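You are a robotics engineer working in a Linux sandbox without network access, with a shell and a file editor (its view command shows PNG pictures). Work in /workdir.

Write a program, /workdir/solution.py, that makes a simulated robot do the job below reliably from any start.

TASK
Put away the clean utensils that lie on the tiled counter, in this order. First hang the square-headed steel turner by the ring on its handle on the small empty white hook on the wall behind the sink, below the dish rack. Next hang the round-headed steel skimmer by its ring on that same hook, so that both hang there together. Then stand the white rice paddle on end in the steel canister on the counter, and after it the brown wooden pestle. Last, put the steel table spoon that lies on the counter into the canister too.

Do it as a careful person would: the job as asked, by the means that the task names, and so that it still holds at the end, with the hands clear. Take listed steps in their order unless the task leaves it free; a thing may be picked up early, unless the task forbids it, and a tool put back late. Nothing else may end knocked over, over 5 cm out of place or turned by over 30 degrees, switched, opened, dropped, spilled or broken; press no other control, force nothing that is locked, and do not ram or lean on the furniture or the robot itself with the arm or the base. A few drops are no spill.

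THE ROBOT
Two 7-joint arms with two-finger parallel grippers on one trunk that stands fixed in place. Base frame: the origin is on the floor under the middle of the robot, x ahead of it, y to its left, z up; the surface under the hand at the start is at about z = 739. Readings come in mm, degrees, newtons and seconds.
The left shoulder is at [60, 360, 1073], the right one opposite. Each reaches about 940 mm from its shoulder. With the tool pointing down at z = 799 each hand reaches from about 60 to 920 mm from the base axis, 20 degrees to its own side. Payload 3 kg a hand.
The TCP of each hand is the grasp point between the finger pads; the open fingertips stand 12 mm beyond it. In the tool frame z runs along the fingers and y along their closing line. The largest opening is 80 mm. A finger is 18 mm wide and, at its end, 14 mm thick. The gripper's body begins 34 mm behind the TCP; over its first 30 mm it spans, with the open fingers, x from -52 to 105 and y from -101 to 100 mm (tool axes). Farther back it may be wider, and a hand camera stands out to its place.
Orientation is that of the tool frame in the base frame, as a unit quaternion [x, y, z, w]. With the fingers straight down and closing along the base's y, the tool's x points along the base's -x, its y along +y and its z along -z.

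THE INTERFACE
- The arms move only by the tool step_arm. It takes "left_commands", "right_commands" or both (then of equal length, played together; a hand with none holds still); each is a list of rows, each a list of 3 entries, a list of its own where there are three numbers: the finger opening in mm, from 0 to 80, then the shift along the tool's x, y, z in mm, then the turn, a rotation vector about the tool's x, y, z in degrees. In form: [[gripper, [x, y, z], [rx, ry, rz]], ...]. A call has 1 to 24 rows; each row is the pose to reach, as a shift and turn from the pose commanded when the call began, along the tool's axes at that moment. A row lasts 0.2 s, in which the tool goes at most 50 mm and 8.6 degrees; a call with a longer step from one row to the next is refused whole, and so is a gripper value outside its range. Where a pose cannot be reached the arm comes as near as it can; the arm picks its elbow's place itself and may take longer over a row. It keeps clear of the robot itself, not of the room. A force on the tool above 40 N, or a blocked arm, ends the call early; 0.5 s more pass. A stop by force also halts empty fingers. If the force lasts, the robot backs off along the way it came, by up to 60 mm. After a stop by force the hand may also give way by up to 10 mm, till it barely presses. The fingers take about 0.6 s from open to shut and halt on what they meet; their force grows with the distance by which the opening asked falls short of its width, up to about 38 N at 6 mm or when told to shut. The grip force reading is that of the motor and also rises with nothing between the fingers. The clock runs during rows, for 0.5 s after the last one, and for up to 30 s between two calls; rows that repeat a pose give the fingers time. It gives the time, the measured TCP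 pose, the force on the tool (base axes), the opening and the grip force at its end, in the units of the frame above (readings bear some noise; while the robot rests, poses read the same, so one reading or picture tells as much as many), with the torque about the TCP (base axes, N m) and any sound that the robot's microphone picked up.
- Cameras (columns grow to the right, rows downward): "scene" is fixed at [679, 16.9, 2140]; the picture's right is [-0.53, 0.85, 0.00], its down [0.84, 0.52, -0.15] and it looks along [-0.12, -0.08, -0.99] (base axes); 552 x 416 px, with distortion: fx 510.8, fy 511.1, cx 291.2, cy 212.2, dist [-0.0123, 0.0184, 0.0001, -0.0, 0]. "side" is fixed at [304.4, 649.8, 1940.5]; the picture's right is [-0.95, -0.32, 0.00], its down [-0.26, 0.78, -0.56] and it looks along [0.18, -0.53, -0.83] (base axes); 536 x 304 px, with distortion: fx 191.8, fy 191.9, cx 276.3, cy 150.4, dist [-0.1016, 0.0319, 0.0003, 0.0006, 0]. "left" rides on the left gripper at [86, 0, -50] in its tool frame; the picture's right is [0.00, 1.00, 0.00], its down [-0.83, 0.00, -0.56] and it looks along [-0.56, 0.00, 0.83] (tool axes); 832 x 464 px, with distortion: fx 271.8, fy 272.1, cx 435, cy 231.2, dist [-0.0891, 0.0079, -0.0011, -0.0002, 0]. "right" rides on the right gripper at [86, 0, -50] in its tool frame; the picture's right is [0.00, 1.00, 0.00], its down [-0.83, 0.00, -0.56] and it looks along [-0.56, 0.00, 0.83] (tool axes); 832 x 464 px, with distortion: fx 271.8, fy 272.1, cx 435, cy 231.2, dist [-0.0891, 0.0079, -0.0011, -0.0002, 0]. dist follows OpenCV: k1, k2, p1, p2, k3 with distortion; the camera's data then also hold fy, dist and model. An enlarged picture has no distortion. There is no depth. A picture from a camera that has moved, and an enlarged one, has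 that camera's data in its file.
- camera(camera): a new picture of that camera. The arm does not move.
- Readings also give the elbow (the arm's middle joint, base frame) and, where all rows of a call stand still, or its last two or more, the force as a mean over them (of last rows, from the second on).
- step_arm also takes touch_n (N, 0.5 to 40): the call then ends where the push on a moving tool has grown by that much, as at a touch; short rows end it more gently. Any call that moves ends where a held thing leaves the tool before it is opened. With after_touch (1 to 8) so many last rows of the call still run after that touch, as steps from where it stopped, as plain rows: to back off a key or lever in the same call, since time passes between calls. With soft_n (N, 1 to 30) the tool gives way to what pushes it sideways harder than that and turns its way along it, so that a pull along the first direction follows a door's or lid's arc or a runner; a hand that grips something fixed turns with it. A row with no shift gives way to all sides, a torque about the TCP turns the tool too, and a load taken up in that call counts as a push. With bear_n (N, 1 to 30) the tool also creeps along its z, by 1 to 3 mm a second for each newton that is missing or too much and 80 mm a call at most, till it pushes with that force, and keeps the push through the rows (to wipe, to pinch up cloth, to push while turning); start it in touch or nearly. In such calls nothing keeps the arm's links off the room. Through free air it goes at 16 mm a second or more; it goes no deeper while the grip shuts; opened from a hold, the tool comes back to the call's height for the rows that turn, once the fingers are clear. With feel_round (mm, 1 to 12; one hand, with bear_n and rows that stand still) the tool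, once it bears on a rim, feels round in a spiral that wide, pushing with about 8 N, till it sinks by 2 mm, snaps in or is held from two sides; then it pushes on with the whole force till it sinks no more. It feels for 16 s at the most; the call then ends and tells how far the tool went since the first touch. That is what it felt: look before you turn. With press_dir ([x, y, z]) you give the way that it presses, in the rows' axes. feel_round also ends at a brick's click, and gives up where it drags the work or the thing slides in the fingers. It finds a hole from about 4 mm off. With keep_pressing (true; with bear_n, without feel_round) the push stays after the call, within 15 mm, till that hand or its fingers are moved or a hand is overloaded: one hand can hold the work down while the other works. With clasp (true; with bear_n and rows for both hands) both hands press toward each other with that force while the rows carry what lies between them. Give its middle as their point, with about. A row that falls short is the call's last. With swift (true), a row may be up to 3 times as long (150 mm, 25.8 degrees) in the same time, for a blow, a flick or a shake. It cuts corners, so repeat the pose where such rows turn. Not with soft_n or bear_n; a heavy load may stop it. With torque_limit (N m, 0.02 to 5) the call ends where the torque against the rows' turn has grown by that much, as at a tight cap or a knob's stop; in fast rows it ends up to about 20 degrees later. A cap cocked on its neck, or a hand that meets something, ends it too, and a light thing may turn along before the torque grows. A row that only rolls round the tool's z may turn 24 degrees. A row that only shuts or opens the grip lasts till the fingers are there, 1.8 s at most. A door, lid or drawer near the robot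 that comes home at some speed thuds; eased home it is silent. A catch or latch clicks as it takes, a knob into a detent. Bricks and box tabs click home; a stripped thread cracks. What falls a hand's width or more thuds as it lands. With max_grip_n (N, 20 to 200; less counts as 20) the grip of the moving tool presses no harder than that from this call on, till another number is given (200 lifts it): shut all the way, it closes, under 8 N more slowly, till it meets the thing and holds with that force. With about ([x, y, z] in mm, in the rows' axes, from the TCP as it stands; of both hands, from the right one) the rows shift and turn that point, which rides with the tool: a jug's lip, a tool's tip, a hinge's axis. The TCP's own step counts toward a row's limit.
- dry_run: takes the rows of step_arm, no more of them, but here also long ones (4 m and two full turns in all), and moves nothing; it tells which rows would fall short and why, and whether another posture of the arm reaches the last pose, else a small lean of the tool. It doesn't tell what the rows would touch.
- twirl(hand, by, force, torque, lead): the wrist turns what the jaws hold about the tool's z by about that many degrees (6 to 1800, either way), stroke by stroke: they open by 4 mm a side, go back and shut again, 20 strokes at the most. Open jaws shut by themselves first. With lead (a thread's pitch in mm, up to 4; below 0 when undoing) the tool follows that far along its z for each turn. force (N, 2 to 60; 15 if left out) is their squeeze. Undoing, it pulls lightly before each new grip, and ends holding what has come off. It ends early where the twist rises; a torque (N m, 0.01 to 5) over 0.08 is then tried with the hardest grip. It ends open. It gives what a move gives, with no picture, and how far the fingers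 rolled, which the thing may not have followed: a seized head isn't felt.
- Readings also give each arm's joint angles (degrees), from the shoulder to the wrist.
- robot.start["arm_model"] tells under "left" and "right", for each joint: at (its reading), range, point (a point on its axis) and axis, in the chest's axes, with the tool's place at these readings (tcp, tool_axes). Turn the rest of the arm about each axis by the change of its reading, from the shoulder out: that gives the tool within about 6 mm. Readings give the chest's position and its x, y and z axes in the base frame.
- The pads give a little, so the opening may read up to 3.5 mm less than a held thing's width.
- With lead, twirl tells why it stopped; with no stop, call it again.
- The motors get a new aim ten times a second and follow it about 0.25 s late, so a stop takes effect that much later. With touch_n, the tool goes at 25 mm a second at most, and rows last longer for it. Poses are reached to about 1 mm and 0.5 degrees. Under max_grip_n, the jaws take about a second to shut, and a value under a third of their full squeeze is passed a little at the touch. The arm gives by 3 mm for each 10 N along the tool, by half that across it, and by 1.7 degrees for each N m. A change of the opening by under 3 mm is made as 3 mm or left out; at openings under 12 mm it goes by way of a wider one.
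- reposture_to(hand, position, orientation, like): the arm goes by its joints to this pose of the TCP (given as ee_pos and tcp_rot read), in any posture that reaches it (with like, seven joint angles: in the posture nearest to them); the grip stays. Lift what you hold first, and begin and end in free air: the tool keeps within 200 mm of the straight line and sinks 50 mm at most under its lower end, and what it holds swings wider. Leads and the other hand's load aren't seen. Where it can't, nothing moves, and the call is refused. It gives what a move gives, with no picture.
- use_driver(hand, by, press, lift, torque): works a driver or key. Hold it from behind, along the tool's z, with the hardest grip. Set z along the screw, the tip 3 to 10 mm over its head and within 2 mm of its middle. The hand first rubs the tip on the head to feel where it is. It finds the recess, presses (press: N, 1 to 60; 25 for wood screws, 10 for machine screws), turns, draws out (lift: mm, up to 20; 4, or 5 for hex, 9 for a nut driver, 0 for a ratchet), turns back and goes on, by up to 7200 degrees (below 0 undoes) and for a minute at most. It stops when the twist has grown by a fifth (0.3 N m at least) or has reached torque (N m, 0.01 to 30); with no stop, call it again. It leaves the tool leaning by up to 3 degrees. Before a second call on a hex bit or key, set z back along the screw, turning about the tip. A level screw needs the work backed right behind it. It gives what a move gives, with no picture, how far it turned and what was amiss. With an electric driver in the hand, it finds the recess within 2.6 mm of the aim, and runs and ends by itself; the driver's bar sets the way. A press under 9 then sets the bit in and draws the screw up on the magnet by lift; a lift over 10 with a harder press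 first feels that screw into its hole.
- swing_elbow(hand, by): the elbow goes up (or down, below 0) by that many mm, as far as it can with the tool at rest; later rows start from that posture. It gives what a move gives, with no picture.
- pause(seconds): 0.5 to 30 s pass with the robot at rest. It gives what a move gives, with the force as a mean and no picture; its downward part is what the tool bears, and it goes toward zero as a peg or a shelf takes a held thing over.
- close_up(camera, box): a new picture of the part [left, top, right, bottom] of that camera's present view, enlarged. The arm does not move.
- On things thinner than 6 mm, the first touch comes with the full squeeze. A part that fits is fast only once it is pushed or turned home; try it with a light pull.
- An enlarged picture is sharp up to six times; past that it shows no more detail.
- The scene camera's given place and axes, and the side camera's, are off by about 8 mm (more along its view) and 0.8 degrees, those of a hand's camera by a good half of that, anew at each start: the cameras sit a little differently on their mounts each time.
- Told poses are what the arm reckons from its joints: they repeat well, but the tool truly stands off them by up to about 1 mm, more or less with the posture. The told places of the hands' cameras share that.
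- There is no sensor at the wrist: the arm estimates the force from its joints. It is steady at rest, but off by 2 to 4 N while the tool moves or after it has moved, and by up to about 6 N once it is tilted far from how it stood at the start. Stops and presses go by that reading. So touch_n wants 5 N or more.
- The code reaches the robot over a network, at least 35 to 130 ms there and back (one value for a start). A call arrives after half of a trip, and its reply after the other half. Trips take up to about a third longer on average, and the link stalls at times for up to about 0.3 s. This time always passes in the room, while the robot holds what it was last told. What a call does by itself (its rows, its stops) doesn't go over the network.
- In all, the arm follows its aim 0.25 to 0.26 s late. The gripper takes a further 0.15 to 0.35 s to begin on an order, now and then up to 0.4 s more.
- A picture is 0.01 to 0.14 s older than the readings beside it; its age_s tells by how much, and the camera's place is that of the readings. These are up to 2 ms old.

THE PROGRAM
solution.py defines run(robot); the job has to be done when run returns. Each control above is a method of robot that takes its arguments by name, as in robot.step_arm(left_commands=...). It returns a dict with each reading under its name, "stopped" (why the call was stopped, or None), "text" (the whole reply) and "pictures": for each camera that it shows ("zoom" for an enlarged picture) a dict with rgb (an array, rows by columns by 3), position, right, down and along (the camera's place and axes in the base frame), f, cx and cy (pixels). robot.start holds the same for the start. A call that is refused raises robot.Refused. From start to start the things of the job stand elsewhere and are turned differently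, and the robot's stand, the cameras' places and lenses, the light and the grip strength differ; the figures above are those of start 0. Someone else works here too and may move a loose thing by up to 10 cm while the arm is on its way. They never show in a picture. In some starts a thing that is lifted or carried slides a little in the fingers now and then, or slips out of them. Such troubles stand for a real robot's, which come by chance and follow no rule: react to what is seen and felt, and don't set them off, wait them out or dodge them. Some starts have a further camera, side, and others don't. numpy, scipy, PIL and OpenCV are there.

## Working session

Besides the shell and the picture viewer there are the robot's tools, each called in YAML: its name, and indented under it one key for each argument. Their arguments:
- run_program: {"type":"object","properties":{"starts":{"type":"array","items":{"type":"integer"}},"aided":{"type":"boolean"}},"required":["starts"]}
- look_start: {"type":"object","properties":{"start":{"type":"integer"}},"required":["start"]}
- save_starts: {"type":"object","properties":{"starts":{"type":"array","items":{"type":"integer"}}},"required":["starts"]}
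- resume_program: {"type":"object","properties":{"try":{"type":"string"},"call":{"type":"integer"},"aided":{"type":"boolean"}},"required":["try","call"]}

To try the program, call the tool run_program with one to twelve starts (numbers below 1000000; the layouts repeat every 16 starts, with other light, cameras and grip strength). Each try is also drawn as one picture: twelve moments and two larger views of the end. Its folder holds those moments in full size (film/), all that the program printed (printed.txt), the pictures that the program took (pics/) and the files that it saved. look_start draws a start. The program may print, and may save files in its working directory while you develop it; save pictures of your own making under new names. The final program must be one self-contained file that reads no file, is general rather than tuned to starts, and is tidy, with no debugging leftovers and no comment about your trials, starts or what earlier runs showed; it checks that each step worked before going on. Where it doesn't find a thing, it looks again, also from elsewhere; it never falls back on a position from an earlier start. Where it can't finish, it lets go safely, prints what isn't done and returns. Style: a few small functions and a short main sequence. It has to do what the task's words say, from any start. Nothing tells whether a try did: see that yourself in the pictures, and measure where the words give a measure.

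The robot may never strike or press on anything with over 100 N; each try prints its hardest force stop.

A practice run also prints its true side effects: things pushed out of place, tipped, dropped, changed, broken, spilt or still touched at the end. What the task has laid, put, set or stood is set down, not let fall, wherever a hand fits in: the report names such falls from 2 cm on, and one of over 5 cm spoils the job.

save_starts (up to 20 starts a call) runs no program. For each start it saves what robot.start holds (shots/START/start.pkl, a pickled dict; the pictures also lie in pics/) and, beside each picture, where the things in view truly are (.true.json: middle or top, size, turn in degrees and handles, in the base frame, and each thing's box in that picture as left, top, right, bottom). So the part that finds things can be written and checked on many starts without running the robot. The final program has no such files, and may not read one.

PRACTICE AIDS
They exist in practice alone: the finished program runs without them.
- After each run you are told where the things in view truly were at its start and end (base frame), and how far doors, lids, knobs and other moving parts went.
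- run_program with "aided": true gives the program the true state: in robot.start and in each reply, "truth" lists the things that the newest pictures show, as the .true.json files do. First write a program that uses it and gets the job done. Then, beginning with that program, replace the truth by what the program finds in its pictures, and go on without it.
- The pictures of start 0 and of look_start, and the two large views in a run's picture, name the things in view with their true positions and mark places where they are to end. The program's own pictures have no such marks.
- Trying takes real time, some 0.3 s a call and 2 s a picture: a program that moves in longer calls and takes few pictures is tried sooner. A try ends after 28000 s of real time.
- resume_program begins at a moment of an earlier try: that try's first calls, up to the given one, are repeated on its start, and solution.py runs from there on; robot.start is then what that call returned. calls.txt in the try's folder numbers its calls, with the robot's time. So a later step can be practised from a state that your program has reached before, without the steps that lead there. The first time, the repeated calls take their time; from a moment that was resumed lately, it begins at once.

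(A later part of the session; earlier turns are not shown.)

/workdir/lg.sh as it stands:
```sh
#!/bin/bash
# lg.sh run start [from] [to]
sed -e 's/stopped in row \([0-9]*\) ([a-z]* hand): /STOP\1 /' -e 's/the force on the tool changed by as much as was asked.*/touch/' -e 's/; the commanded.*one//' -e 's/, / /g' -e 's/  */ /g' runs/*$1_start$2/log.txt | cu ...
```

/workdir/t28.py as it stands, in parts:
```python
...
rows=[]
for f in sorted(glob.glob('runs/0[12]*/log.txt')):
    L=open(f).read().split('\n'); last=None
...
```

```bash
cd /workdir; sed -i "s/runs\/0\[12\]\*/runs\/03*/; s/(take|grasp)>grip\\$/close_on>grip$/" t28.py; for s in 116 74 79 52 72 49; do echo == $s; ./lg.sh 031 $s | grep -E "TROUBLE|close_on" | awk '/TROUBLE/{print; next} {n++; if (n%7==0) print}' | cut -c1-170; done
```

```text
== 116
 75.0 #54 r grasp>close_on>grip (424.0 -30.6 754.2 | y-0.4) p34 [-18 60 54 114 -32 61 57] F [-2.7 0.1 -0.7] gap 13.0 
 199.8 #112 r grasp>close_on>grip (426.0 100.3 754.0 | y-0.8) p34 [1 68 53 94 -29 66 61] F [-2.1 -0.7 -0.7] gap 13.0 
 324.6 #168 l grasp>close_on>grip (363.4 227.4 752.5 | y-138.8) p0 [26 18 1 164 11 -2 -123] F [-1.2 -0.2 2.6] gap 10.8 
 392.5 #205 l grasp>close_on>grip (385.6 242.9 754.2 | y-89.5) p40 [17 25 13 144 -55 50 -10] F [1.2 -0.4 1.3] gap 11.0 
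 476.3 #255 l grasp>close_on>grip (480.8 395.7 763.5 | y-152.7) p40 [-6 22 3 146 -146 30 -12] F [-0.1 -1.7 4.3] gap 45.3 
 556.5 #303 l grasp>close_on>grip (398.3 537.1 752.8 | y43.1) p0 [-24 21 -2 156 8 4 9] F [-0.9 -0.5 1.1] gap 10.8 
 619.6 #337 l grasp>close_on>grip (393.3 398.4 754.0 | y-134.4) p40 [-3 18 4 158 -130 39 -5] F [-2.5 0.7 2.0] gap 10.8 
== 74
 77.6 #54 r grasp>close_on>grip (524.9 -30.5 754.5 | y0.3) p34 [-20 80 65 90 -48 83 57] F [1.3 0.1 1.2] gap 13.0 
 202.0 #111 r grasp>close_on>grip (471.0 100.0 752.3 | y0.3) p-0 [-6 70 60 104 -75 58 88] F [-0.4 0.3 1.1] gap 13.3 
 257.7 #148 r grasp>close_on>grip (525.3 -2.7 754.3 | y0.7) p34 [-15 79 64 87 -46 82 57] F [0.5 1.0 0.9] gap 13.3 
 384.8 #204 l grasp>close_on>grip (450.9 371.5 751.9 | y93.5) p0 [-4 22 1 154 -6 4 96] F [-2.1 -0.8 -1.9] gap 11.2 
 447.8 #245 l grasp>close_on>grip (425.4 346.4 754.0 | y-134.8) p40 [2 20 7 153 -118 38 -11] F [-1.5 -4.3 0.3] gap 11.5 
 536.9 #296 l grasp>close_on>grip (579.0 394.9 763.6 | y-177.1) p40 [26 34 -25 128 163 21 31] F [0.3 -1.8 0.1] gap 45.0 
 627.8 #347 l grasp>close_on>grip (435.7 534.5 754.3 | y-133.1) p40 [-13 23 -9 146 -152 29 -1] F [-0.5 -3.3 0.1] gap 11.2 
== 79
 75.9 #54 r grasp>close_on>grip (474.6 -79.4 754.2 | y0.2) p34 [-23 62 55 109 -35 68 52] F [-0.9 -0.5 0.8] gap 12.9 
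 198.4 #112 r grasp>close_on>grip (474.9 50.0 754.2 | y-0.1) p34 [-5 69 54 92 -32 71 57] F [-1.7 -0.9 -0.1] gap 12.9 
 322.4 #170 l grasp>close_on>grip (435.2 180.1 752.4 | y-26.6) p0 [15 24 6 149 -19 8 13] F [1.1 1.0 -0.1] gap 10.9 
 383.4 #205 l grasp>close_on>grip (411.8 232.9 754.2 | y-89.6) p40 [13 27 16 140 -55 54 -11] F [0.0 0.9 0.6] gap 11.6 
 472.4 #257 l grasp>close_on>grip (532.5 345.9 763.5 | y-164.7) p40 [-9 26 10 138 -150 26 -19] F [0.0 1.1 0.1] gap 44.9 
 561.1 #307 l grasp>close_on>grip (400.0 458.7 755.5 | y168.0) p39 [-14 19 -5 157 146 36 4] F [0.8 1.7 -0.1] gap 10.5 
== 52
 77.6 #54 r grasp>close_on>grip (425.2 -29.5 754.5 | y0.4) p33 [-18 60 54 114 -33 62 56] F [2.1 0.6 0.4] gap 13.0 
 203.6 #112 r grasp>close_on>grip (424.9 100.7 754.3 | y0.3) p34 [1 68 53 94 -29 67 61] F [1.2 0.7 0.9] gap 13.0 
 216.1 !! TROUBLE the skimmer is not in the hand
 245.1 #145 r grasp>close_on>grip (378.0 67.9 754.1 | y3.7) p34 [-2 62 52 107 -28 61 59] F [1.3 0.6 -0.9] gap 13.0 
 373.9 #201 l grasp>close_on>grip (365.1 228.1 751.5 | y-138.8) p-0 [25 19 1 164 11 -2 -124] F [-0.6 -0.8 -0.1] gap 11.0 
 442.8 #238 l grasp>close_on>grip (387.4 245.2 754.6 | y-89.8) p40 [17 24 13 145 -55 50 -10] F [-1.7 0.3 0.2] gap 11.2 
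 535.5 #290 l grasp>close_on>grip (483.8 396.1 763.2 | y-152.7) p40 [-6 22 3 146 -146 30 -13] F [-0.1 -0.3 0.7] gap 45.2 
 620.6 #338 l grasp>close_on>grip (399.5 536.9 753.1 | y43.1) p-0 [-25 21 -1 156 8 3 10] F [-1.4 0.0 0.3] gap 11.0 
 682.6 #372 l grasp>close_on>grip (396.2 399.0 754.6 | y-135.0) p40 [-4 18 4 158 -131 38 -5] F [-0.3 -0.8 -0.3] gap 11.0 
== 72
 74.9 #54 r grasp>close_on>grip (475.0 -80.4 754.4 | y-0.6) p34 [-24 62 55 110 -35 68 52] F [-0.6 0.3 -0.9] gap 13.0 
 199.2 #112 r grasp>close_on>grip (475.3 50.2 754.4 | y-0.3) p34 [-5 69 54 92 -31 71 57] F [-1.9 0.8 -1.0] gap 13.0 
 327.7 #169 l grasp>close_on>grip (397.4 183.1 752.7 | y-56.1) p0 [22 21 2 156 -15 4 -17] F [-0.4 0.7 2.9] gap 0.0 
 329.1 !! TROUBLE the rice paddle is not in the hand
 369.5 #198 l grasp>close_on>grip (410.7 236.5 754.2 | y125.9) p40 [4 21 9 153 135 33 4] F [-0.5 -1.3 0.7] gap 11.2 
 454.8 #248 l grasp>close_on>grip (529.9 344.8 763.3 | y-164.2) p40 [-7 26 8 138 -150 27 -17] F [-1.7 -0.9 2.3] gap 45.0 
 546.2 #299 l grasp>close_on>grip (348.0 566.9 754.4 | y-122.5) p40 [-20 19 -10 156 -154 34 3] F [-0.5 -0.6 3.6] gap 10.9 
== 49
 85.8 #61 r grasp>close_on>grip (575.4 -82.0 754.1 | y-0.5) p34 [-23 82 67 84 -51 88 52] F [-0.3 1.1 -1.9] gap 13.3 
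 98.0 !! TROUBLE the turner is not in the hand
 124.6 #95 r grasp>close_on>grip (565.3 -82.6 753.9 | y-0.1) p34 [-24 81 66 87 -49 87 52] F [0.8 1.6 0.1] gap 13.3 
 255.7 #154 r grasp>close_on>grip (574.5 49.1 754.2 | y0.2) p34 [0 86 65 61 -46 91 52] F [1.6 1.8 -1.6] gap 13.3 
 287.0 !! TROUBLE the skimmer is not in the hand
 393.4 #259 l grasp>close_on>grip (519.4 223.3 752.2 | y-177.0) p0 [-1 29 13 137 -25 16 -142] F [1.7 -0.5 0.6] gap 11.2 
 412.9 !! TROUBLE the rice paddle is not in the hand
 447.4 #294 l grasp>close_on>grip (509.5 253.3 754.3 | y-93.6) p40 [4 34 19 127 -62 57 -20] F [2.0 1.2 -1.8] gap 11.6 
 463.4 !! TROUBLE the rice paddle is not in the hand
 491.3 #324 l grasp>close_on>grip (505.9 221.6 754.2 | y-93.4) p40 [8 35 20 125 -60 59 -18] F [1.2 0.2 0.8] gap 11.6 
 575.7 #374 l grasp>close_on>grip (630.4 346.0 763.7 | y171.1) p40 [15 36 -11 119 153 17 29] F [1.3 0.4 1.2] gap 46.6 
 593.5 !! TROUBLE the pestle has swung in the hand
 651.0 #419 l grasp>close_on>grip (551.5 356.0 763.7 | y-135.7) p40 [-11 28 15 136 -112 36 -29] F [2.6 -1.2 -0.1] gap 45.2 
 737.5 #469 l grasp>close_on>grip (547.8 444.6 754.3 | y-79.7) p40 [-10 34 10 125 -64 52 -26] F [3.2 2.3 0.6] gap 11.2 
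```

```bash
cd /workdir; ./lg.sh 031 72 | grep -B22 -A12 "TROUBLE" | grep -v "dry ok" | cut -c1-175 | head -50; echo; ./lg.sh 031 49 | grep -B12 -A22 "TROUBLE the skimmer" | grep -v "dry ok" | cut -c1-175
```

```text
 303.8 like survey>spot>is_utensil paddle v149 (349.1 258.8 747.0 | 0.0 0.0 -56.1) [0.96 0.87] 0.89 TRUE [-1.2 -1.7 -3. ] tilt 0/-0 age 0
 303.8 like survey>spot>is_utensil pestle v150 (514.0 341.8 762.5 | -0.3 2.6 15.2) [0.99 0.99] 0.99 TRUE [-4.1 -0.3 0.2] tilt 92/3 age 0
 303.8 like survey>spot>is_utensil spoon v151 (338.4 560.1 740.5 | 1.0 -3.1 34.0) [0.94 0.89] 0.91 TRUE [ 1.1 -0.6 -4. ] tilt 4/-3 age 0
 303.8 like survey>spot>is_mouth canister v148 (646.0 175.3 864.0 | 0.0 0.0 0.0) [0.94 0.88] 0.90 TRUE [-1. -1.3 0.5] tilt 0/-0 age 0
 305.9 #152 l fetch>look_for>move (500.9 396.6 1060.2 | y-0.0) p-0 [-6 -17 2 139 0 58 -5] F [-0.7 0.6 1.3] gap 80.1 
 305.9 like look_for>spot>is_utensil paddle v154 (349.0 258.9 747.0 | 0.0 0.0 -56.1) [0.95 0.82] 0.85 TRUE [-1.1 -1.7 -3. ] tilt 0/-0 age 0
 307.0 #155 l fetch>look_for>trip (500.9 396.6 1060.2 | y-0.0) p-0 [-6 -17 2 139 0 58 -5] F [-0.6 0.6 1.3] gap 80.1 
 310.7 #157 l fetch>take>move (398.8 183.4 817.8 | y-56.2) p-0 [14 7 12 159 -6 14 -24] F [-1.9 0.6 2.1] gap 80.1 
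 310.7 like fetch>take>grasp paddle v158 (347.0 257.8 747.0 | 0.0 0.0 -56.2) [0.96 0.83] 0.86 TRUE [-0.9 0.8 -3. ] tilt 0/-0 age 0
 312.4 #159 l take>grasp>move (397.1 183.0 797.9 | y-56.1) p0 [16 11 10 158 -10 11 -21] F [-1.2 1.2 3.0] gap 37.7 
 315.8 #160 l take>grasp>feel (397.2 182.6 758.5 | y-56.1) p0 [21 20 3 156 -15 5 -17] F [-0.4 0.0 3.4] gap 37.7 
 318.4 #161 l grasp>bear>feel (397.4 183.1 751.8 | y-56.1) p0 [22 21 2 156 -15 4 -17] F [0.2 0.3 3.5] gap 37.7 
 319.2 #162 l grasp>bear>move (397.5 183.2 751.9 | y-56.1) p0 [22 21 2 156 -15 4 -17] F [0.3 0.4 3.5] gap 37.7 
 320.1 #163 l grasp>close_on>grip (397.4 183.1 752.7 | y-56.1) p0 [22 21 2 156 -15 4 -17] F [-0.2 0.6 2.8] gap 27.8 
 321.4 #164 l grasp>close_on>grip (397.4 183.1 752.7 | y-56.1) p0 [22 21 2 156 -15 4 -17] F [-0.1 0.6 2.9] gap 23.9 
 322.7 #165 l grasp>close_on>grip (397.4 183.1 752.7 | y-56.1) p0 [22 21 2 156 -15 4 -17] F [-0.1 0.6 3.1] gap 19.8 
 324.0 #166 l grasp>close_on>grip (397.4 183.1 752.7 | y-56.1) p0 [22 21 2 156 -15 4 -17] F [-0.2 0.7 2.8] gap 15.9 
 325.2 #167 l grasp>close_on>grip (397.4 183.1 752.7 | y-56.1) p0 [22 21 2 156 -15 4 -17] F [-0.1 0.7 2.8] gap 11.7 
 326.5 #168 l grasp>close_on>grip (397.4 183.1 752.7 | y-56.1) p0 [22 21 2 156 -15 4 -17] F [-0.2 0.6 2.9] gap 7.5 
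 327.7 #169 l grasp>close_on>grip (397.4 183.1 752.7 | y-56.1) p0 [22 21 2 156 -15 4 -17] F [-0.4 0.7 2.9] gap 0.0 
 329.1 #170 l check_hold>let_go>grip (397.4 183.1 752.7 | y-56.1) p0 [22 21 2 156 -15 4 -17] F [-0.1 0.6 2.8] gap 38.0 
 329.1 !! TROUBLE the rice paddle is not in the hand
 334.4 #171 l fetch>take>trip (397.1 183.0 772.0 | y-56.1) p0 [19 17 5 157 -14 7 -18] F [-1.1 0.0 1.3] gap 38.0 
 339.4 #172 l fetch>take>trip (500.3 397.4 1059.8 | y0.0) p0 [-7 -17 2 139 1 58 -6] F [-0.3 0.5 3.5] gap 38.0 
 340.8 #173 l fetch>go_home (500.3 397.0 1059.7 | y-0.1) p-0 [-7 -17 2 139 1 58 -6] F [-0.4 0.3 3.8] gap 80.1 
 340.8 like survey>spot>is_utensil paddle v175 (343.0 273.3 747.0 | 0.0 0.0 -52.9) [0.01 0.21] 0.06 TRUE [59.4 31. -3. ] tilt 0/-0 age 0
 340.8 like survey>spot>is_utensil paddle v176 (406.6 245.7 747.0 | 0.0 0.0 -53.5) [0.94 0.83] 0.85 TRUE [-1. -1.9 -3. ] tilt 0/-0 age 0
 340.8 like survey>spot>is_utensil pestle v177 (514.1 341.6 762.5 | -0.3 2.6 15.3) [0.99 0.99] 0.99 TRUE [-4.2 -0.2 0.2] tilt 92/3 age 0
 340.8 like survey>spot>is_utensil spoon v178 (338.5 560.0 740.5 | 0.9 -3.1 34.0) [0.94 0.9 ] 0.91 TRUE [ 1. -0.4 -4. ] tilt 4/-3 age 0
 340.8 like survey>spot>is_mouth canister v174 (646.1 175.2 864.0 | 0.0 0.0 0.0) [0.91 0.88] 0.89 TRUE [-1.1 -1.2 0.5] tilt 0/-0 age 0
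 343.1 #179 l fetch>look_for>move (501.3 396.8 1059.8 | y-0.1) p-0 [-7 -17 2 139 1 58 -6] F [-0.8 0.8 3.5] gap 80.1 
 343.1 like look_for>spot>is_utensil paddle v181 (406.8 246.0 747.0 | 0.0 0.0 -53.5) [0.93 0.89] 0.90 TRUE [-0.9 -2.2 -3. ] tilt 0/-0 age 0
 344.3 #182 l fetch>look_for>trip (500.3 396.8 1059.8 | y-0.1) p-0 [-7 -17 2 139 1 58 -6] F [-0.6 0.0 3.7] gap 80.1 

 255.7 like take>grasp>measure_hold skimmer v156 (500.7 49.0 742.5 | -0.3 1.1 0.2) [0.69 0.87] 0.73 TRUE [-2.2 0.6 0.7] tilt 90/1 age 0
 255.7 hold change (1.1 0.2 1.8 | -0.0 1.4 -0.0)
 261.7 #157 r fetch>take>trip (574.2 48.9 776.9 | y0.2) p34 [-1 83 66 63 -44 92 53] F [-0.9 0.8 -1.3] gap 13.3 TRUE [-1.7 0.7 -4.7] tilt 82/1 age 0
 266.6 #158 r fetch>take>trip (601.1 -56.3 1060.0 | y-0.0) p0 [-36 52 88 100 -52 82 60] F [-0.9 -0.6 -2.2] gap 13.3 TRUE [ -2.6 0.1 -10.1] tilt 107/-32 age 0
 272.0 #159 r hang>turn_to_wall>move (554.4 -322.9 1082.8 | y-98.4) p64 [-101 67 98 137 -4 46 100] F [1.4 1.5 -2.2] gap 13.3 TRUE [ -4. 0.2 -11. ] tilt 43/31 age 0
 277.0 #160 r hang>turn_to_wall>move (560.3 -506.7 1109.6 | y-169.8) p110 [-124 62 96 148 126 42 -16] F [3.9 3.2 0.4] gap 13.3 TRUE [ -3.9 -0.1 -11.5] tilt 3/77 age 0
 279.6 #161 r hang>thread>move (837.4 -582.9 1097.5 | y-170.0) p97 [-70 61 73 87 117 20 4] F [3.0 2.3 -0.1] gap 13.3 TRUE [ -3.4 -1. -11.3] tilt 10/64 age 0
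 279.6 like hang>thread>measure_hold skimmer v163 (861.4 -579.5 1164.7 | 111.2 9.9 -131.4) [0.69 0.9 ] 0.74 TRUE [-1.4 -1.5 -0.4] tilt 10/80 age 0
 279.6 hold change (2.6 0.5 20.4 | -0.0 16.1 -0.0)
 282.8 #164 r hang>thread>move (851.2 -512.7 1134.8 | y-170.0) p80 [-57 53 71 77 123 -3 8] F [2.3 1.8 -1.4] gap 12.9 TRUE [-0.5 -1.4 -1.9] tilt 24/64 age 0
 285.6 #165 r hang>thread>feel (870.3 -512.4 1118.3 | y-169.9) p82 [-54 56 70 73 120 -2 8] F [2.0 1.4 0.1] gap 0.7 STOP13 the held thing left the tool TRUE [ -6.2 2.4 -57.8] t
 287.0 #166 r check_hold>let_go>grip (869.9 -512.0 1118.9 | y-169.8) p82 [-54 56 70 73 120 -2 8] F [1.9 1.3 -0.2] gap 40.1 
 287.0 !! TROUBLE the skimmer is not in the hand
 290.4 #167 r hang>thread>trip (851.3 -512.2 1134.6 | y-169.8) p81 [-57 52 71 77 123 -3 9] F [2.6 2.1 1.2] gap 40.1 
 294.0 #168 r hang>trip (559.5 -505.7 1110.2 | y-170.1) p110 [-125 59 96 149 127 44 -14] F [4.3 2.4 1.3] gap 40.1 
 299.4 #169 r hang>trip (552.6 -258.2 1074.4 | y-72.6) p47 [-87 20 90 122 27 72 65] F [0.2 0.5 -0.1] gap 40.1 
 303.5 #170 r hang>trip (601.2 -56.4 1060.7 | y0.1) p0 [-29 29 68 102 -28 70 48] F [-0.7 -1.2 -1.0] gap 40.1 
 304.8 #171 r fetch>go_home (600.7 -55.7 1060.4 | y-0.0) p0 [-29 29 68 102 -28 69 48] F [0.5 -0.7 -0.2] gap 79.9 
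 306.4 #172 r fetch>go_home (600.5 -56.2 1060.6 | y0.2) p0 [-36 59 93 99 -59 88 63] F [0.0 -1.4 -1.9] gap 79.9 
 306.4 like survey>spot>is_utensil paddle v174 (609.9 229.9 747.0 | -0.0 -0.0 -177.0) [0.96 0.64] 0.72 TRUE [ 0.2 2.9 -3. ] tilt 0/-0 age 0
 306.4 like survey>spot>is_utensil paddle v175 (609.8 229.6 747.0 | -0.0 -0.0 -177.1) [0.97 0.67] 0.74 TRUE [ 0. 2.9 -3. ] tilt 0/-0 age 0
 306.4 like survey>spot>is_utensil pestle v176 (611.6 343.2 762.5 | -0.3 2.6 14.7) [0.99 0.99] 0.99 TRUE [-2.2 -1.4 0.3] tilt 92/3 age 0
 306.4 like survey>spot>is_utensil spoon v177 (550.8 434.9 740.5 | 2.8 -2.3 99.7) [0.93 0.81] 0.84 TRUE [-2.6 1.7 -3.8] tilt 3/-3 age 0
 306.4 like survey>spot>is_mouth canister v173 (713.0 215.0 864.0 | 0.0 0.0 0.0) [0.95 0.89] 0.90 TRUE [ 2. -2. 0.5] tilt 0/-0 age 0
 306.4 like survey>spot>is_utensil skimmer v179 (497.1 36.6 741.0 | 0.0 0.0 -4.6) [0.04 0.06 0.17] 0.08 TRUE [ 346.7 -504.9 312. ] tilt 1/-0 age 0
 306.4 like survey>spot>is_utensil skimmer v180 (833.5 -507.8 741.0 | 0.0 0.0 89.3) [0.22 0.91 0.45] 0.49 TRUE [-109.7 -82.5 312. ] tilt 1/-0 age 0
 306.4 like survey>spot>is_utensil skimmer v181 (740.8 -419.3 741.0 | 0.0 0.0 106.0) [0.22 0.51 0.22] 0.27 TRUE [-244.4 -145. 312. ] tilt 1/-0 age 0
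 306.4 like survey>spot>is_utensil skimmer v182 (733.0 -472.7 741.0 | 0.0 0.0 113.3) [0.41 0.12 0.22] 0.18 TRUE [-215.7 -155.8 312. ] tilt 1/-0 age 0
 311.7 #183 r survey>look_for>move (511.5 -54.5 1059.4 | y-0.3) p-0 [-45 58 101 116 -57 85 73] F [0.1 -1.1 -1.8] gap 79.9 
 311.7 like look_for>spot>is_utensil skimmer v185 (486.7 48.9 741.0 | 0.0 0.0 -3.8) [ 0.04 -0.04 0.18] 0.01 TRUE [ 350. -523.6 312. ] tilt 1/-0 age 0
 311.7 like look_for>spot>is_utensil skimmer v186 (653.5 -399.1 741.0 | 0.0 0.0 5.0) [ 0.44 -0.03 0.15] 0.08 TRUE [ 137.6 -127.5 312. ] tilt 1/-0 age 0
 311.7 like look_for>spot>is_utensil skimmer v187 (708.5 -467.6 741.0 | 0.0 0.0 52.4) [0.18 0.41 0.32] 0.31 TRUE [ -16.7 -186.5 312. ] tilt 1/-0 age 0
 311.7 like look_for>spot>is_utensil skimmer v188 (671.4 -261.7 741.0 | 0.0 0.0 -66.0) [0.19 0.5 0.32] 0.33 TRUE [206.2 124.9 312. ] tilt 1/-0 age 0
 314.7 #189 r survey>look_for>trip (600.7 -55.4 1060.1 | y0.3) p0 [-35 59 92 98 -58 88 63] F [-0.4 0.7 -1.5] gap 79.9 
 315.4 #190 r fetch>look_for>move (601.9 -55.1 1059.2 | y-0.2) p-0 [-35 58 92 99 -59 88 64] F [-0.3 -1.2 -0.7] gap 79.9 
```

```bash
cd /workdir; cp main.py solution.py
```

```text
(no output)
```

run_program:
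  starts: [118,119,120,121,122,123,124,125]

```text
start 118: the program ran to its end; ended at 557 s after 299 calls; force stops 1, the hardest at 40 N; side effects: none; picture: runs/032_start118/film.png
truly, at the start (base frame, mm): steel turner middle [511.0, -80.0, 741.0], turned -90.0 degrees; white hook top [821.0, -504.0, 1175.0], turned -90.0 degrees; steel skimmer middle [513.0, 50.0, 741.0], turned -90.0 degrees; rice paddle middle [416.0, 219.0, 744.0], turned -76.0 degrees; rack pot top [638.0, 213.0, 743.0], turned 140.0 degrees; pestle middle [593.0, 363.0, 759.0], turned -90.0 degrees; table spoon middle [490.0, 483.0, 741.0], turned -31.0 degrees; steel canister middle [638.0, 213.0, 802.0], turned 140.0 degrees; rice bowl middle [710.0, -235.0, 1379.0], turned -90.0 degrees; rice bowl middle [710.0, -299.0, 1379.0], turned -90.0 degrees; rice bowl middle [710.0, -363.0, 1379.0], turned -90.0 degrees; steel dipper middle [802.0, 162.0, 1262.0], turned 0.0 degrees; towel loop middle [816.0, 435.0, 1375.0], turned -90.0 degrees; hand towel middle [816.0, 435.0, 1158.0], its own corners [[801.0, 500.0, 1059.0], [814.0, 368.0, 1107.0], [825.0, 378.0, 1069.0], [835.0, 496.0, 1107.0]], 17% lying open; rice bowl middle [710.0, -427.0, 1379.0], turned -90.0 degrees; towel loop middle [816.0, 72.0, 1381.0], turned -90.0 degrees
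truly, at the end (base frame, mm): steel turner middle [829.0, -504.0, 1057.0], turned 86.0 degrees; steel skimmer middle [816.0, -504.0, 1054.0], turned 103.0 degrees; rice paddle middle [666.0, 176.0, 833.0], turned 131.0 degrees; rack pot top [638.0, 213.0, 743.0], turned 141.0 degrees; pestle middle [660.0, 210.0, 829.0], turned -36.0 degrees; table spoon middle [629.0, 194.0, 804.0], turned 135.0 degrees; steel canister middle [638.0, 213.0, 802.0], turned 141.0 degrees; bag of garlic middle [739.0, 622.0, 1160.0], turned -90.0 degrees; hand towel middle [816.0, 435.0, 1158.0], its own corners [[801.0, 500.0, 1059.0], [814.0, 368.0, 1107.0], [825.0, 378.0, 1069.0], [835.0, 496.0, 1107.0]], 17% lying open; kitchen tap spout middle [736.0, -310.0, 976.0], turned to 0.0 degrees (shut -45.0, open 25.0); plastic colander middle [716.0, 520.0, 774.0], turned -90.0 degrees; steel dipper middle [802.0, 162.0, 1262.0], turned 0.0 degrees; rice bowl middle [710.0, -299.0, 1379.0], turned -90.0 degrees; rice bowl middle [710.0, -235.0, 1379.0], turned -90.0 degrees; small cup middle [670.0, -492.0, 1353.0], turned 110.0 degrees; rice bowl middle [710.0, -363.0, 1379.0], turned -90.0 degrees
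truly, parts that move: kitchen tap spout turns from -45 (shut) to 25 (open) degrees: 0 at the start, 0 to 0 on the way, 0 at the end; kitchen tap lever turns from 0 (shut) to 50 (open) degrees: 0 at the start, 0 to 0 on the way, 0 at the end
All five utensils are put away.

start 119: the program ran to its end; ended at 597 s after 329 calls; force stops 0; side effects: none; picture: runs/032_start119/film.png
truly, at the start (base frame, mm): steel turner middle [561.0, -80.0, 741.0], turned -90.0 degrees; white hook top [871.0, -504.0, 1175.0], turned -90.0 degrees; steel skimmer middle [563.0, 50.0, 741.0], turned -90.0 degrees; rice paddle middle [459.0, 303.0, 744.0], turned -52.0 degrees; rack pot top [697.0, 175.0, 743.0], turned -54.0 degrees; pestle middle [643.0, 362.0, 759.0], turned -90.0 degrees; table spoon middle [563.0, 507.0, 741.0], turned -55.0 degrees; steel canister middle [697.0, 175.0, 802.0], turned -54.0 degrees; rice bowl middle [760.0, -235.0, 1379.0], turned -90.0 degrees; rice bowl middle [760.0, -299.0, 1379.0], turned -90.0 degrees; rice bowl middle [760.0, -363.0, 1379.0], turned -90.0 degrees; rice bowl middle [760.0, -427.0, 1379.0], turned -90.0 degrees; steel dipper middle [852.0, 162.0, 1262.0], turned 0.0 degrees; small cup middle [720.0, -493.0, 1353.0], turned 110.0 degrees; hand towel middle [866.0, 435.0, 1158.0], its own corners [[851.0, 499.0, 1059.0], [864.0, 367.0, 1107.0], [875.0, 378.0, 1069.0], [885.0, 495.0, 1107.0]], 17% lying open; towel loop middle [866.0, 72.0, 1381.0], turned -90.0 degrees
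truly, at the end (base frame, mm): steel turner middle [877.0, -505.0, 1056.0], turned 100.0 degrees; white hook top [871.0, -504.0, 1175.0], turned -90.0 degrees; steel skimmer middle [869.0, -504.0, 1054.0], turned 100.0 degrees; rice paddle middle [727.0, 136.0, 835.0], turned 126.0 degrees; pestle middle [718.0, 174.0, 829.0], turned -23.0 degrees; table spoon middle [689.0, 155.0, 805.0], turned 134.0 degrees; steel canister middle [697.0, 175.0, 802.0], turned -54.0 degrees; bag of garlic middle [789.0, 622.0, 1160.0], turned -90.0 degrees; hand towel middle [866.0, 435.0, 1158.0], its own corners [[851.0, 499.0, 1059.0], [864.0, 367.0, 1107.0], [875.0, 378.0, 1069.0], [885.0, 495.0, 1107.0]], 17% lying open; plastic colander middle [767.0, 520.0, 774.0], turned -90.0 degrees; steel dipper middle [852.0, 162.0, 1262.0], turned 0.0 degrees; kitchen tap spout middle [786.0, -310.0, 976.0], turned to 0.0 degrees (shut -45.0, open 25.0)
truly, parts that move: kitchen tap spout turns from -45 (shut) to 25 (open) degrees: 0 at the start, 0 to 0 on the way, 0 at the end; kitchen tap lever turns from 0 (shut) to 50 (open) degrees: 0 at the start, 0 to 0 on the way, 0 at the end; infrared hob dial turns from 0 (shut) to 180 (open) degrees: 0 at the start, 0 to 0 on the way, 0 at the end
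Trying again: the spoon is not in the hand
All five utensils are put away.

start 120: the program ran to its end; ended at 575 s after 299 calls; force stops 0; side effects: none; picture: runs/032_start120/film.png
truly, at the start (base frame, mm): steel turner middle [511.0, -80.0, 741.0], turned -90.0 degrees; white hook top [821.0, -504.0, 1175.0], turned -90.0 degrees; steel skimmer middle [513.0, 50.0, 741.0], turned -90.0 degrees; rice paddle middle [400.0, 180.0, 744.0], turned -57.0 degrees; rack pot top [645.0, 174.0, 743.0], turned 137.0 degrees; pestle middle [593.0, 362.0, 759.0], turned -90.0 degrees; table spoon middle [406.0, 605.0, 741.0], turned 34.0 degrees; steel canister middle [645.0, 174.0, 802.0], turned 137.0 degrees; rice bowl middle [710.0, -235.0, 1379.0], turned -90.0 degrees; rice bowl middle [710.0, -299.0, 1379.0], turned -90.0 degrees; steel dipper middle [802.0, 162.0, 1262.0], turned 0.0 degrees; rice bowl middle [710.0, -363.0, 1379.0], turned -90.0 degrees; towel loop middle [816.0, 72.0, 1381.0], turned -90.0 degrees; hand towel middle [812.0, 69.0, 1187.0], its own corners [[789.0, 115.0, 1139.0], [806.0, 4.0, 1051.0], [816.0, 72.0, 1367.0], [832.0, 114.0, 1130.0]], 19% lying open; rice bowl middle [710.0, -427.0, 1379.0], turned -90.0 degrees; tea cup middle [750.0, -223.0, 1603.0], turned -90.0 degrees
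truly, at the end (base frame, mm): steel turner middle [829.0, -505.0, 1057.0], turned 96.0 degrees; white hook top [821.0, -504.0, 1175.0], turned -90.0 degrees; steel skimmer middle [818.0, -505.0, 1054.0], turned 100.0 degrees; rice paddle middle [674.0, 135.0, 834.0], turned 122.0 degrees; rack pot top [645.0, 174.0, 743.0], turned 137.0 degrees; pestle middle [667.0, 171.0, 829.0], turned -35.0 degrees; table spoon middle [638.0, 161.0, 803.0], turned 127.0 degrees; steel canister middle [645.0, 174.0, 802.0], turned 137.0 degrees; hand towel middle [816.0, 435.0, 1158.0], its own corners [[801.0, 499.0, 1059.0], [814.0, 367.0, 1107.0], [825.0, 378.0, 1069.0], [835.0, 495.0, 1107.0]], 17% lying open; bag of garlic middle [739.0, 622.0, 1160.0], turned -90.0 degrees; kitchen tap spout middle [736.0, -310.0, 976.0], turned to 0.0 degrees (shut -45.0, open 25.0); plastic colander middle [717.0, 520.0, 774.0], turned -90.0 degrees; steel dipper middle [802.0, 162.0, 1262.0], turned 0.0 degrees; rice bowl middle [710.0, -299.0, 1379.0], turned -90.0 degrees; rice bowl middle [710.0, -235.0, 1379.0], turned -90.0 degrees; small cup middle [670.0, -493.0, 1353.0], turned 110.0 degrees
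truly, parts that move: kitchen tap spout turns from -45 (shut) to 25 (open) degrees: 0 at the start, 0 to 0 on the way, 0 at the end; kitchen tap lever turns from 0 (shut) to 50 (open) degrees: 0 at the start, 0 to 0 on the way, 0 at the end
All five utensils are put away.

start 121: the program ran to its end; ended at 810 s after 508 calls; force stops 0; side effects: none; picture: runs/032_start121/film.png
truly, at the start (base frame, mm): steel turner middle [611.0, -80.0, 741.0], turned -90.0 degrees; white hook top [921.0, -504.0, 1175.0], turned -90.0 degrees; steel skimmer middle [613.0, 50.0, 741.0], turned -90.0 degrees; rice paddle middle [515.0, 195.0, 744.0], turned -43.0 degrees; rack pot top [707.0, 220.0, 743.0], turned -35.0 degrees; pestle middle [693.0, 363.0, 759.0], turned -90.0 degrees; table spoon middle [566.0, 590.0, 741.0], turned 111.0 degrees; steel canister middle [707.0, 220.0, 802.0], turned -35.0 degrees; towel loop middle [916.0, 435.0, 1375.0], turned -90.0 degrees; rice bowl middle [810.0, -235.0, 1379.0], turned -90.0 degrees; rice bowl middle [810.0, -299.0, 1379.0], turned -90.0 degrees; steel dipper middle [902.0, 162.0, 1262.0], turned 0.0 degrees; hand towel middle [916.0, 435.0, 1158.0], its own corners [[901.0, 500.0, 1059.0], [914.0, 368.0, 1107.0], [925.0, 378.0, 1069.0], [935.0, 496.0, 1107.0]], 17% lying open; rice bowl middle [810.0, -363.0, 1379.0], turned -90.0 degrees; towel loop middle [916.0, 72.0, 1381.0], turned -90.0 degrees
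truly, at the end (base frame, mm): steel turner middle [930.0, -506.0, 1057.0], turned 107.0 degrees; white hook top [921.0, -504.0, 1175.0], turned -90.0 degrees; steel skimmer middle [915.0, -505.0, 1053.0], turned 114.0 degrees; rice paddle middle [735.0, 179.0, 835.0], turned 126.0 degrees; rack pot top [707.0, 220.0, 743.0], turned -35.0 degrees; pestle middle [730.0, 217.0, 829.0], turned -20.0 degrees; table spoon middle [689.0, 188.0, 813.0], turned 114.0 degrees; steel canister middle [707.0, 220.0, 802.0], turned -35.0 degrees; bag of garlic middle [839.0, 622.0, 1160.0], turned -90.0 degrees; hand towel middle [916.0, 435.0, 1158.0], its own corners [[901.0, 500.0, 1059.0], [914.0, 368.0, 1107.0], [925.0, 378.0, 1069.0], [935.0, 496.0, 1107.0]], 17% lying open; plastic colander middle [816.0, 520.0, 774.0], turned -90.0 degrees; steel dipper middle [902.0, 162.0, 1262.0], turned 0.0 degrees; towel loop middle [916.0, 435.0, 1375.0], turned -90.0 degrees
truly, parts that move: kitchen tap spout turns from -45 (shut) to 25 (open) degrees: 0 at the start, 0 to 0 on the way, 0 at the end; kitchen tap lever turns from 0 (shut) to 50 (open) degrees: 0 at the start, 0 to 0 on the way, 0 at the end; infrared hob dial turns from 0 (shut) to 180 (open) degrees: 0 at the start, 0 to 0 on the way, 0 at the end
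Trying again: the skimmer is not in the hand
Trying again: the rice paddle is not in the hand
Trying again: the rice paddle is not in the hand
All five utensils are put away.

start 122: the program ran to its end; ended at 787 s after 438 calls; force stops 0; side effects: none; picture: runs/032_start122/film.png
truly, at the start (base frame, mm): steel turner middle [561.0, -30.0, 741.0], turned -90.0 degrees; white hook top [871.0, -454.0, 1175.0], turned -90.0 degrees; steel skimmer middle [563.0, 100.0, 741.0], turned -90.0 degrees; rice paddle middle [451.0, 376.0, 744.0], turned 94.0 degrees; rack pot top [574.0, 214.0, 743.0], turned 18.0 degrees; pestle middle [643.0, 412.0, 759.0], turned -90.0 degrees; table spoon middle [492.0, 574.0, 741.0], turned 35.0 degrees; steel canister middle [574.0, 214.0, 802.0], turned 18.0 degrees; rice bowl middle [760.0, -185.0, 1379.0], turned -90.0 degrees; rice bowl middle [760.0, -249.0, 1379.0], turned -90.0 degrees; rice bowl middle [760.0, -313.0, 1379.0], turned -90.0 degrees; rice bowl middle [760.0, -377.0, 1379.0], turned -90.0 degrees; small cup middle [720.0, -443.0, 1353.0], turned 110.0 degrees; rice bowl middle [765.0, -265.0, 1606.0], turned -90.0 degrees; tea cup middle [800.0, -173.0, 1603.0], turned -90.0 degrees; steel dipper middle [852.0, 212.0, 1262.0], turned 0.0 degrees
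truly, at the end (base frame, mm): steel turner middle [879.0, -455.0, 1057.0], turned 96.0 degrees; steel skimmer middle [865.0, -455.0, 1054.0], turned 102.0 degrees; rice paddle middle [596.0, 171.0, 834.0], turned 115.0 degrees; rack pot top [574.0, 214.0, 743.0], turned 18.0 degrees; pestle middle [597.0, 208.0, 829.0], turned -49.0 degrees; table spoon middle [565.0, 189.0, 808.0], turned 125.0 degrees; steel canister middle [574.0, 214.0, 802.0], turned 18.0 degrees; bag of garlic middle [789.0, 672.0, 1160.0], turned -90.0 degrees; hand towel middle [866.0, 485.0, 1158.0], its own corners [[851.0, 549.0, 1059.0], [864.0, 417.0, 1107.0], [875.0, 428.0, 1069.0], [885.0, 545.0, 1107.0]], 17% lying open; plastic colander middle [767.0, 570.0, 774.0], turned -90.0 degrees; steel dipper middle [852.0, 212.0, 1262.0], turned 0.0 degrees; kitchen tap spout middle [786.0, -260.0, 976.0], turned to 0.0 degrees (shut -45.0, open 25.0); small cup middle [720.0, -443.0, 1353.0], turned 110.0 degrees
truly, parts that move: kitchen tap spout turns from -45 (shut) to 25 (open) degrees: 0 at the start, 0 to 0 on the way, 0 at the end; kitchen tap lever turns from 0 (shut) to 50 (open) degrees: 0 at the start, 0 to 0 on the way, 0 at the end
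Trying again: something is in the way of the rice paddle
Trying again: the pestle has swung in the hand
All five utensils are put away.

start 123: the program ran to its end; ended at 643 s after 367 calls; force stops 0; side effects: none; picture: runs/032_start123/film.png
truly, at the start (base frame, mm): steel turner middle [511.0, -80.0, 741.0], turned -90.0 degrees; white hook top [821.0, -504.0, 1175.0], turned -90.0 degrees; steel skimmer middle [513.0, 50.0, 741.0], turned -90.0 degrees; rice paddle middle [439.0, 217.0, 744.0], turned 93.0 degrees; rack pot top [639.0, 182.0, 743.0], turned -166.0 degrees; pestle middle [593.0, 362.0, 759.0], turned -90.0 degrees; table spoon middle [430.0, 537.0, 741.0], turned -147.0 degrees; steel canister middle [639.0, 182.0, 802.0], turned -166.0 degrees; rice bowl middle [710.0, -235.0, 1379.0], turned -90.0 degrees; rice bowl middle [710.0, -299.0, 1379.0], turned -90.0 degrees; rice bowl middle [710.0, -363.0, 1379.0], turned -90.0 degrees; rice bowl middle [710.0, -427.0, 1379.0], turned -90.0 degrees; steel dipper middle [802.0, 162.0, 1262.0], turned 0.0 degrees; small cup middle [670.0, -493.0, 1353.0], turned 110.0 degrees; tea cup middle [750.0, -223.0, 1603.0], turned -90.0 degrees; rice bowl middle [715.0, -315.0, 1606.0], turned -90.0 degrees
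truly, at the end (base frame, mm): steel turner middle [829.0, -504.0, 1057.0], turned 99.0 degrees; white hook top [821.0, -504.0, 1175.0], turned -90.0 degrees; steel skimmer middle [815.0, -504.0, 1054.0], turned 100.0 degrees; rice paddle middle [669.0, 144.0, 834.0], turned 125.0 degrees; rack pot top [639.0, 182.0, 743.0], turned -166.0 degrees; pestle middle [661.0, 181.0, 829.0], turned -35.0 degrees; table spoon middle [593.0, 177.0, 820.0], turned 37.0 degrees; steel canister middle [639.0, 182.0, 802.0], turned -166.0 degrees; bag of garlic middle [739.0, 622.0, 1160.0], turned -90.0 degrees; hand towel middle [816.0, 435.0, 1158.0], its own corners [[801.0, 499.0, 1059.0], [814.0, 367.0, 1107.0], [825.0, 378.0, 1069.0], [835.0, 495.0, 1107.0]], 17% lying open; kitchen tap spout middle [736.0, -310.0, 976.0], turned to 0.0 degrees (shut -45.0, open 25.0); plastic colander middle [717.0, 520.0, 774.0], turned -90.0 degrees; steel dipper middle [802.0, 162.0, 1262.0], turned 0.0 degrees; rice bowl middle [710.0, -299.0, 1379.0], turned -90.0 degrees; rice bowl middle [710.0, -235.0, 1379.0], turned -90.0 degrees; small cup middle [670.0, -493.0, 1353.0], turned 110.0 degrees
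truly, parts that move: kitchen tap spout turns from -45 (shut) to 25 (open) degrees: 0 at the start, 0 to 0 on the way, 0 at the end; kitchen tap lever turns from 0 (shut) to 50 (open) degrees: 0 at the start, 0 to 0 on the way, 0 at the end
All five utensils are put away.

start 124: the program ran to its end; ended at 711 s after 402 calls; force stops 1, the hardest at 40 N; side effects: none; picture: runs/032_start124/film.png
truly, at the start (base frame, mm): steel turner middle [511.0, -30.0, 741.0], turned -90.0 degrees; white hook top [821.0, -454.0, 1175.0], turned -90.0 degrees; steel skimmer middle [513.0, 100.0, 741.0], turned -90.0 degrees; rice paddle middle [460.0, 260.0, 744.0], turned -90.0 degrees; rack pot top [630.0, 215.0, 743.0], turned 67.0 degrees; pestle middle [593.0, 413.0, 759.0], turned -90.0 degrees; table spoon middle [403.0, 497.0, 741.0], turned 41.0 degrees; steel canister middle [630.0, 215.0, 802.0], turned 67.0 degrees; rice bowl middle [710.0, -185.0, 1379.0], turned -90.0 degrees; rice bowl middle [710.0, -249.0, 1379.0], turned -90.0 degrees; rice bowl middle [710.0, -313.0, 1379.0], turned -90.0 degrees; rice bowl middle [710.0, -377.0, 1379.0], turned -90.0 degrees; small cup middle [670.0, -442.0, 1353.0], turned 110.0 degrees; rice bowl middle [715.0, -265.0, 1606.0], turned -90.0 degrees; steel dipper middle [802.0, 212.0, 1262.0], turned 0.0 degrees; ribbed bowl middle [730.0, -405.0, 1610.0], turned -90.0 degrees
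truly, at the end (base frame, mm): steel turner middle [830.0, -454.0, 1057.0], turned 100.0 degrees; white hook top [821.0, -454.0, 1175.0], turned -90.0 degrees; steel skimmer middle [815.0, -453.0, 1054.0], turned 100.0 degrees; rice paddle middle [657.0, 177.0, 833.0], turned 124.0 degrees; rack pot top [630.0, 215.0, 743.0], turned 67.0 degrees; pestle middle [652.0, 213.0, 829.0], turned -30.0 degrees; table spoon middle [621.0, 194.0, 805.0], turned 133.0 degrees; steel canister middle [630.0, 215.0, 802.0], turned 67.0 degrees; bag of garlic middle [739.0, 672.0, 1160.0], turned -90.0 degrees; hand towel middle [816.0, 485.0, 1158.0], its own corners [[801.0, 550.0, 1059.0], [814.0, 418.0, 1107.0], [825.0, 428.0, 1069.0], [835.0, 546.0, 1107.0]], 17% lying open; kitchen tap spout middle [736.0, -260.0, 976.0], turned to 0.0 degrees (shut -45.0, open 25.0); plastic colander middle [716.0, 570.0, 774.0], turned -90.0 degrees; steel dipper middle [802.0, 212.0, 1262.0], turned 0.0 degrees; small cup middle [670.0, -442.0, 1353.0], turned 110.0 degrees; rice bowl middle [710.0, -313.0, 1379.0], turned -90.0 degrees; rice bowl middle [710.0, -249.0, 1379.0], turned -90.0 degrees
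truly, parts that move: kitchen tap spout turns from -45 (shut) to 25 (open) degrees: 0 at the start, 0 to 0 on the way, 0 at the end; kitchen tap lever turns from 0 (shut) to 50 (open) degrees: 0 at the start, 0 to 0 on the way, 0 at the end
Trying again: something is in the way of the rice paddle
All five utensils are put away.

start 125: the program ran to its end; ended at 857 s after 488 calls; force stops 0; side effects: none; picture: runs/032_start125/film.png
truly, at the start (base frame, mm): steel turner middle [561.0, -30.0, 741.0], turned -90.0 degrees; white hook top [871.0, -454.0, 1175.0], turned -90.0 degrees; steel skimmer middle [563.0, 100.0, 741.0], turned -90.0 degrees; rice paddle middle [500.0, 210.0, 744.0], turned 153.0 degrees; rack pot top [727.0, 253.0, 743.0], turned 0.0 degrees; pestle middle [643.0, 413.0, 759.0], turned -90.0 degrees; table spoon middle [492.0, 376.0, 741.0], turned 93.0 degrees; steel canister middle [727.0, 253.0, 802.0], turned 0.0 degrees; rice bowl middle [760.0, -185.0, 1379.0], turned -90.0 degrees; rice bowl middle [760.0, -249.0, 1379.0], turned -90.0 degrees; steel dipper middle [852.0, 212.0, 1262.0], turned 0.0 degrees; rice bowl middle [760.0, -313.0, 1379.0], turned -90.0 degrees; hand towel middle [866.0, 485.0, 1158.0], its own corners [[851.0, 550.0, 1059.0], [864.0, 418.0, 1107.0], [875.0, 428.0, 1069.0], [885.0, 546.0, 1107.0]], 17% lying open; towel loop middle [866.0, 122.0, 1381.0], turned -90.0 degrees; rice bowl middle [760.0, -377.0, 1379.0], turned -90.0 degrees; hand towel middle [862.0, 119.0, 1187.0], its own corners [[839.0, 165.0, 1139.0], [856.0, 54.0, 1051.0], [866.0, 122.0, 1367.0], [882.0, 164.0, 1130.0]], 19% lying open
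truly, at the end (base frame, mm): steel turner middle [879.0, -455.0, 1057.0], turned 98.0 degrees; white hook top [871.0, -454.0, 1175.0], turned -90.0 degrees; steel skimmer middle [871.0, -454.0, 1054.0], turned 100.0 degrees; rice paddle middle [753.0, 213.0, 834.0], turned 136.0 degrees; rack pot top [727.0, 253.0, 743.0], turned 0.0 degrees; pestle middle [747.0, 246.0, 829.0], turned -16.0 degrees; table spoon middle [681.0, 260.0, 822.0], turned -9.0 degrees; steel canister middle [727.0, 253.0, 802.0], turned 0.0 degrees; bag of garlic middle [789.0, 672.0, 1160.0], turned -90.0 degrees; hand towel middle [866.0, 485.0, 1158.0], its own corners [[851.0, 550.0, 1059.0], [864.0, 418.0, 1107.0], [875.0, 428.0, 1069.0], [885.0, 546.0, 1107.0]], 17% lying open; plastic colander middle [766.0, 570.0, 774.0], turned -90.0 degrees; steel dipper middle [852.0, 212.0, 1262.0], turned 0.0 degrees; kitchen tap spout middle [786.0, -260.0, 976.0], turned to 0.0 degrees (shut -45.0, open 25.0); small cup middle [720.0, -442.0, 1353.0], turned 110.0 degrees
truly, parts that move: kitchen tap spout turns from -45 (shut) to 25 (open) degrees: 0 at the start, 0 to 0 on the way, 0 at the end; kitchen tap lever turns from 0 (shut) to 50 (open) degrees: 0 at the start, 0 to 0 on the way, 0 at the end; infrared hob dial turns from 0 (shut) to 180 (open) degrees: 0 at the start, 0 to 0 on the way, 0 at the end
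Trying again: the skimmer is not in the hand
Trying again: the rice paddle is not in the hand
Trying again: the spoon is not in the hand
Trying again: the spoon is not in the hand
All five utensils are put away.
```

```bash
cd /workdir; ls runs/032_start118 runs/032_start118/film; ls runs/032_start118/pics | head -5; grep -v -E "step_arm$|camera$|close_up$|dry_run$" runs/032_start118/calls.txt | head -20; echo; grep -v -E "step_arm$|camera$|close_up$|dry_run$" runs/032_start124/calls.txt | head; cat runs/032_start118/printed.txt
```

```text
runs/032_start118:
calls.txt
film
film.png
pics
printed.txt
solution.py

runs/032_start118/film:
00_0s.png
01_28s.png
02_52s.png
03_73s.png
04_105s.png
05_139s.png
06_179s.png
07_230s.png
08_294s.png
09_366s.png
10_462s.png
11_557s.png
000_left.json
000_left.png
000_right.json
000_right.png
000_scene.json
2 3.6 s reposture_to
5 10.9 s reposture_to
25 44.2 s reposture_to
27 47.4 s reposture_to
78 146.2 s reposture_to
87 171.2 s reposture_to
136 268.3 s reposture_to
145 294.5 s reposture_to

2 3.6 s reposture_to
5 11.1 s reposture_to
25 44.5 s reposture_to
27 48.4 s reposture_to
84 150.5 s reposture_to
93 175.9 s reposture_to
145 280.8 s reposture_to
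154 307.4 s reposture_to
All five utensils are put away.
```

View /workdir/runs/032_start118/film.png

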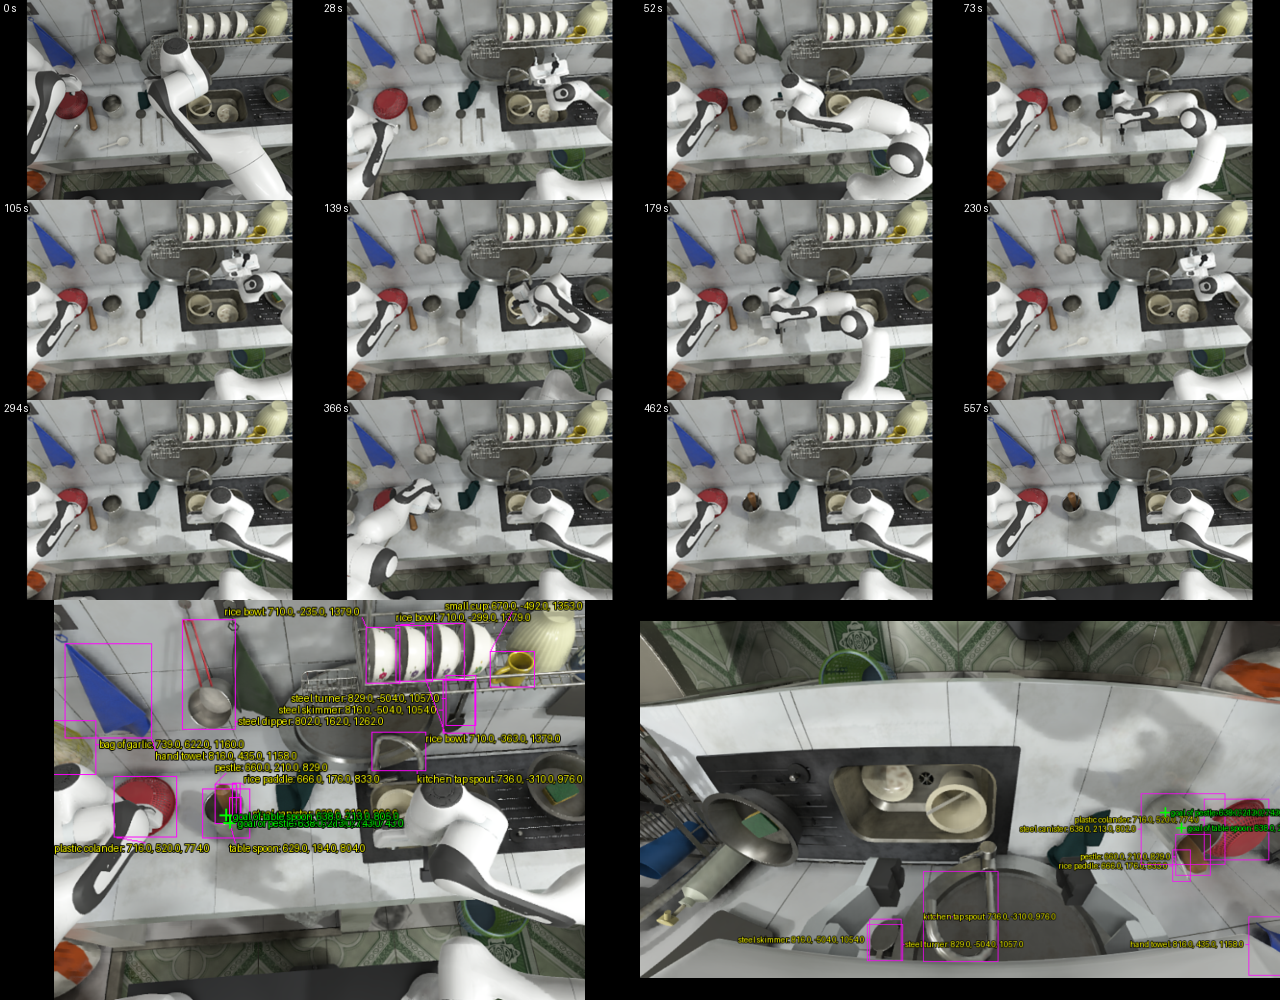

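```bash
cd /workdir; cat main.py tail.py > solution.py
```

```text
(no output)
```

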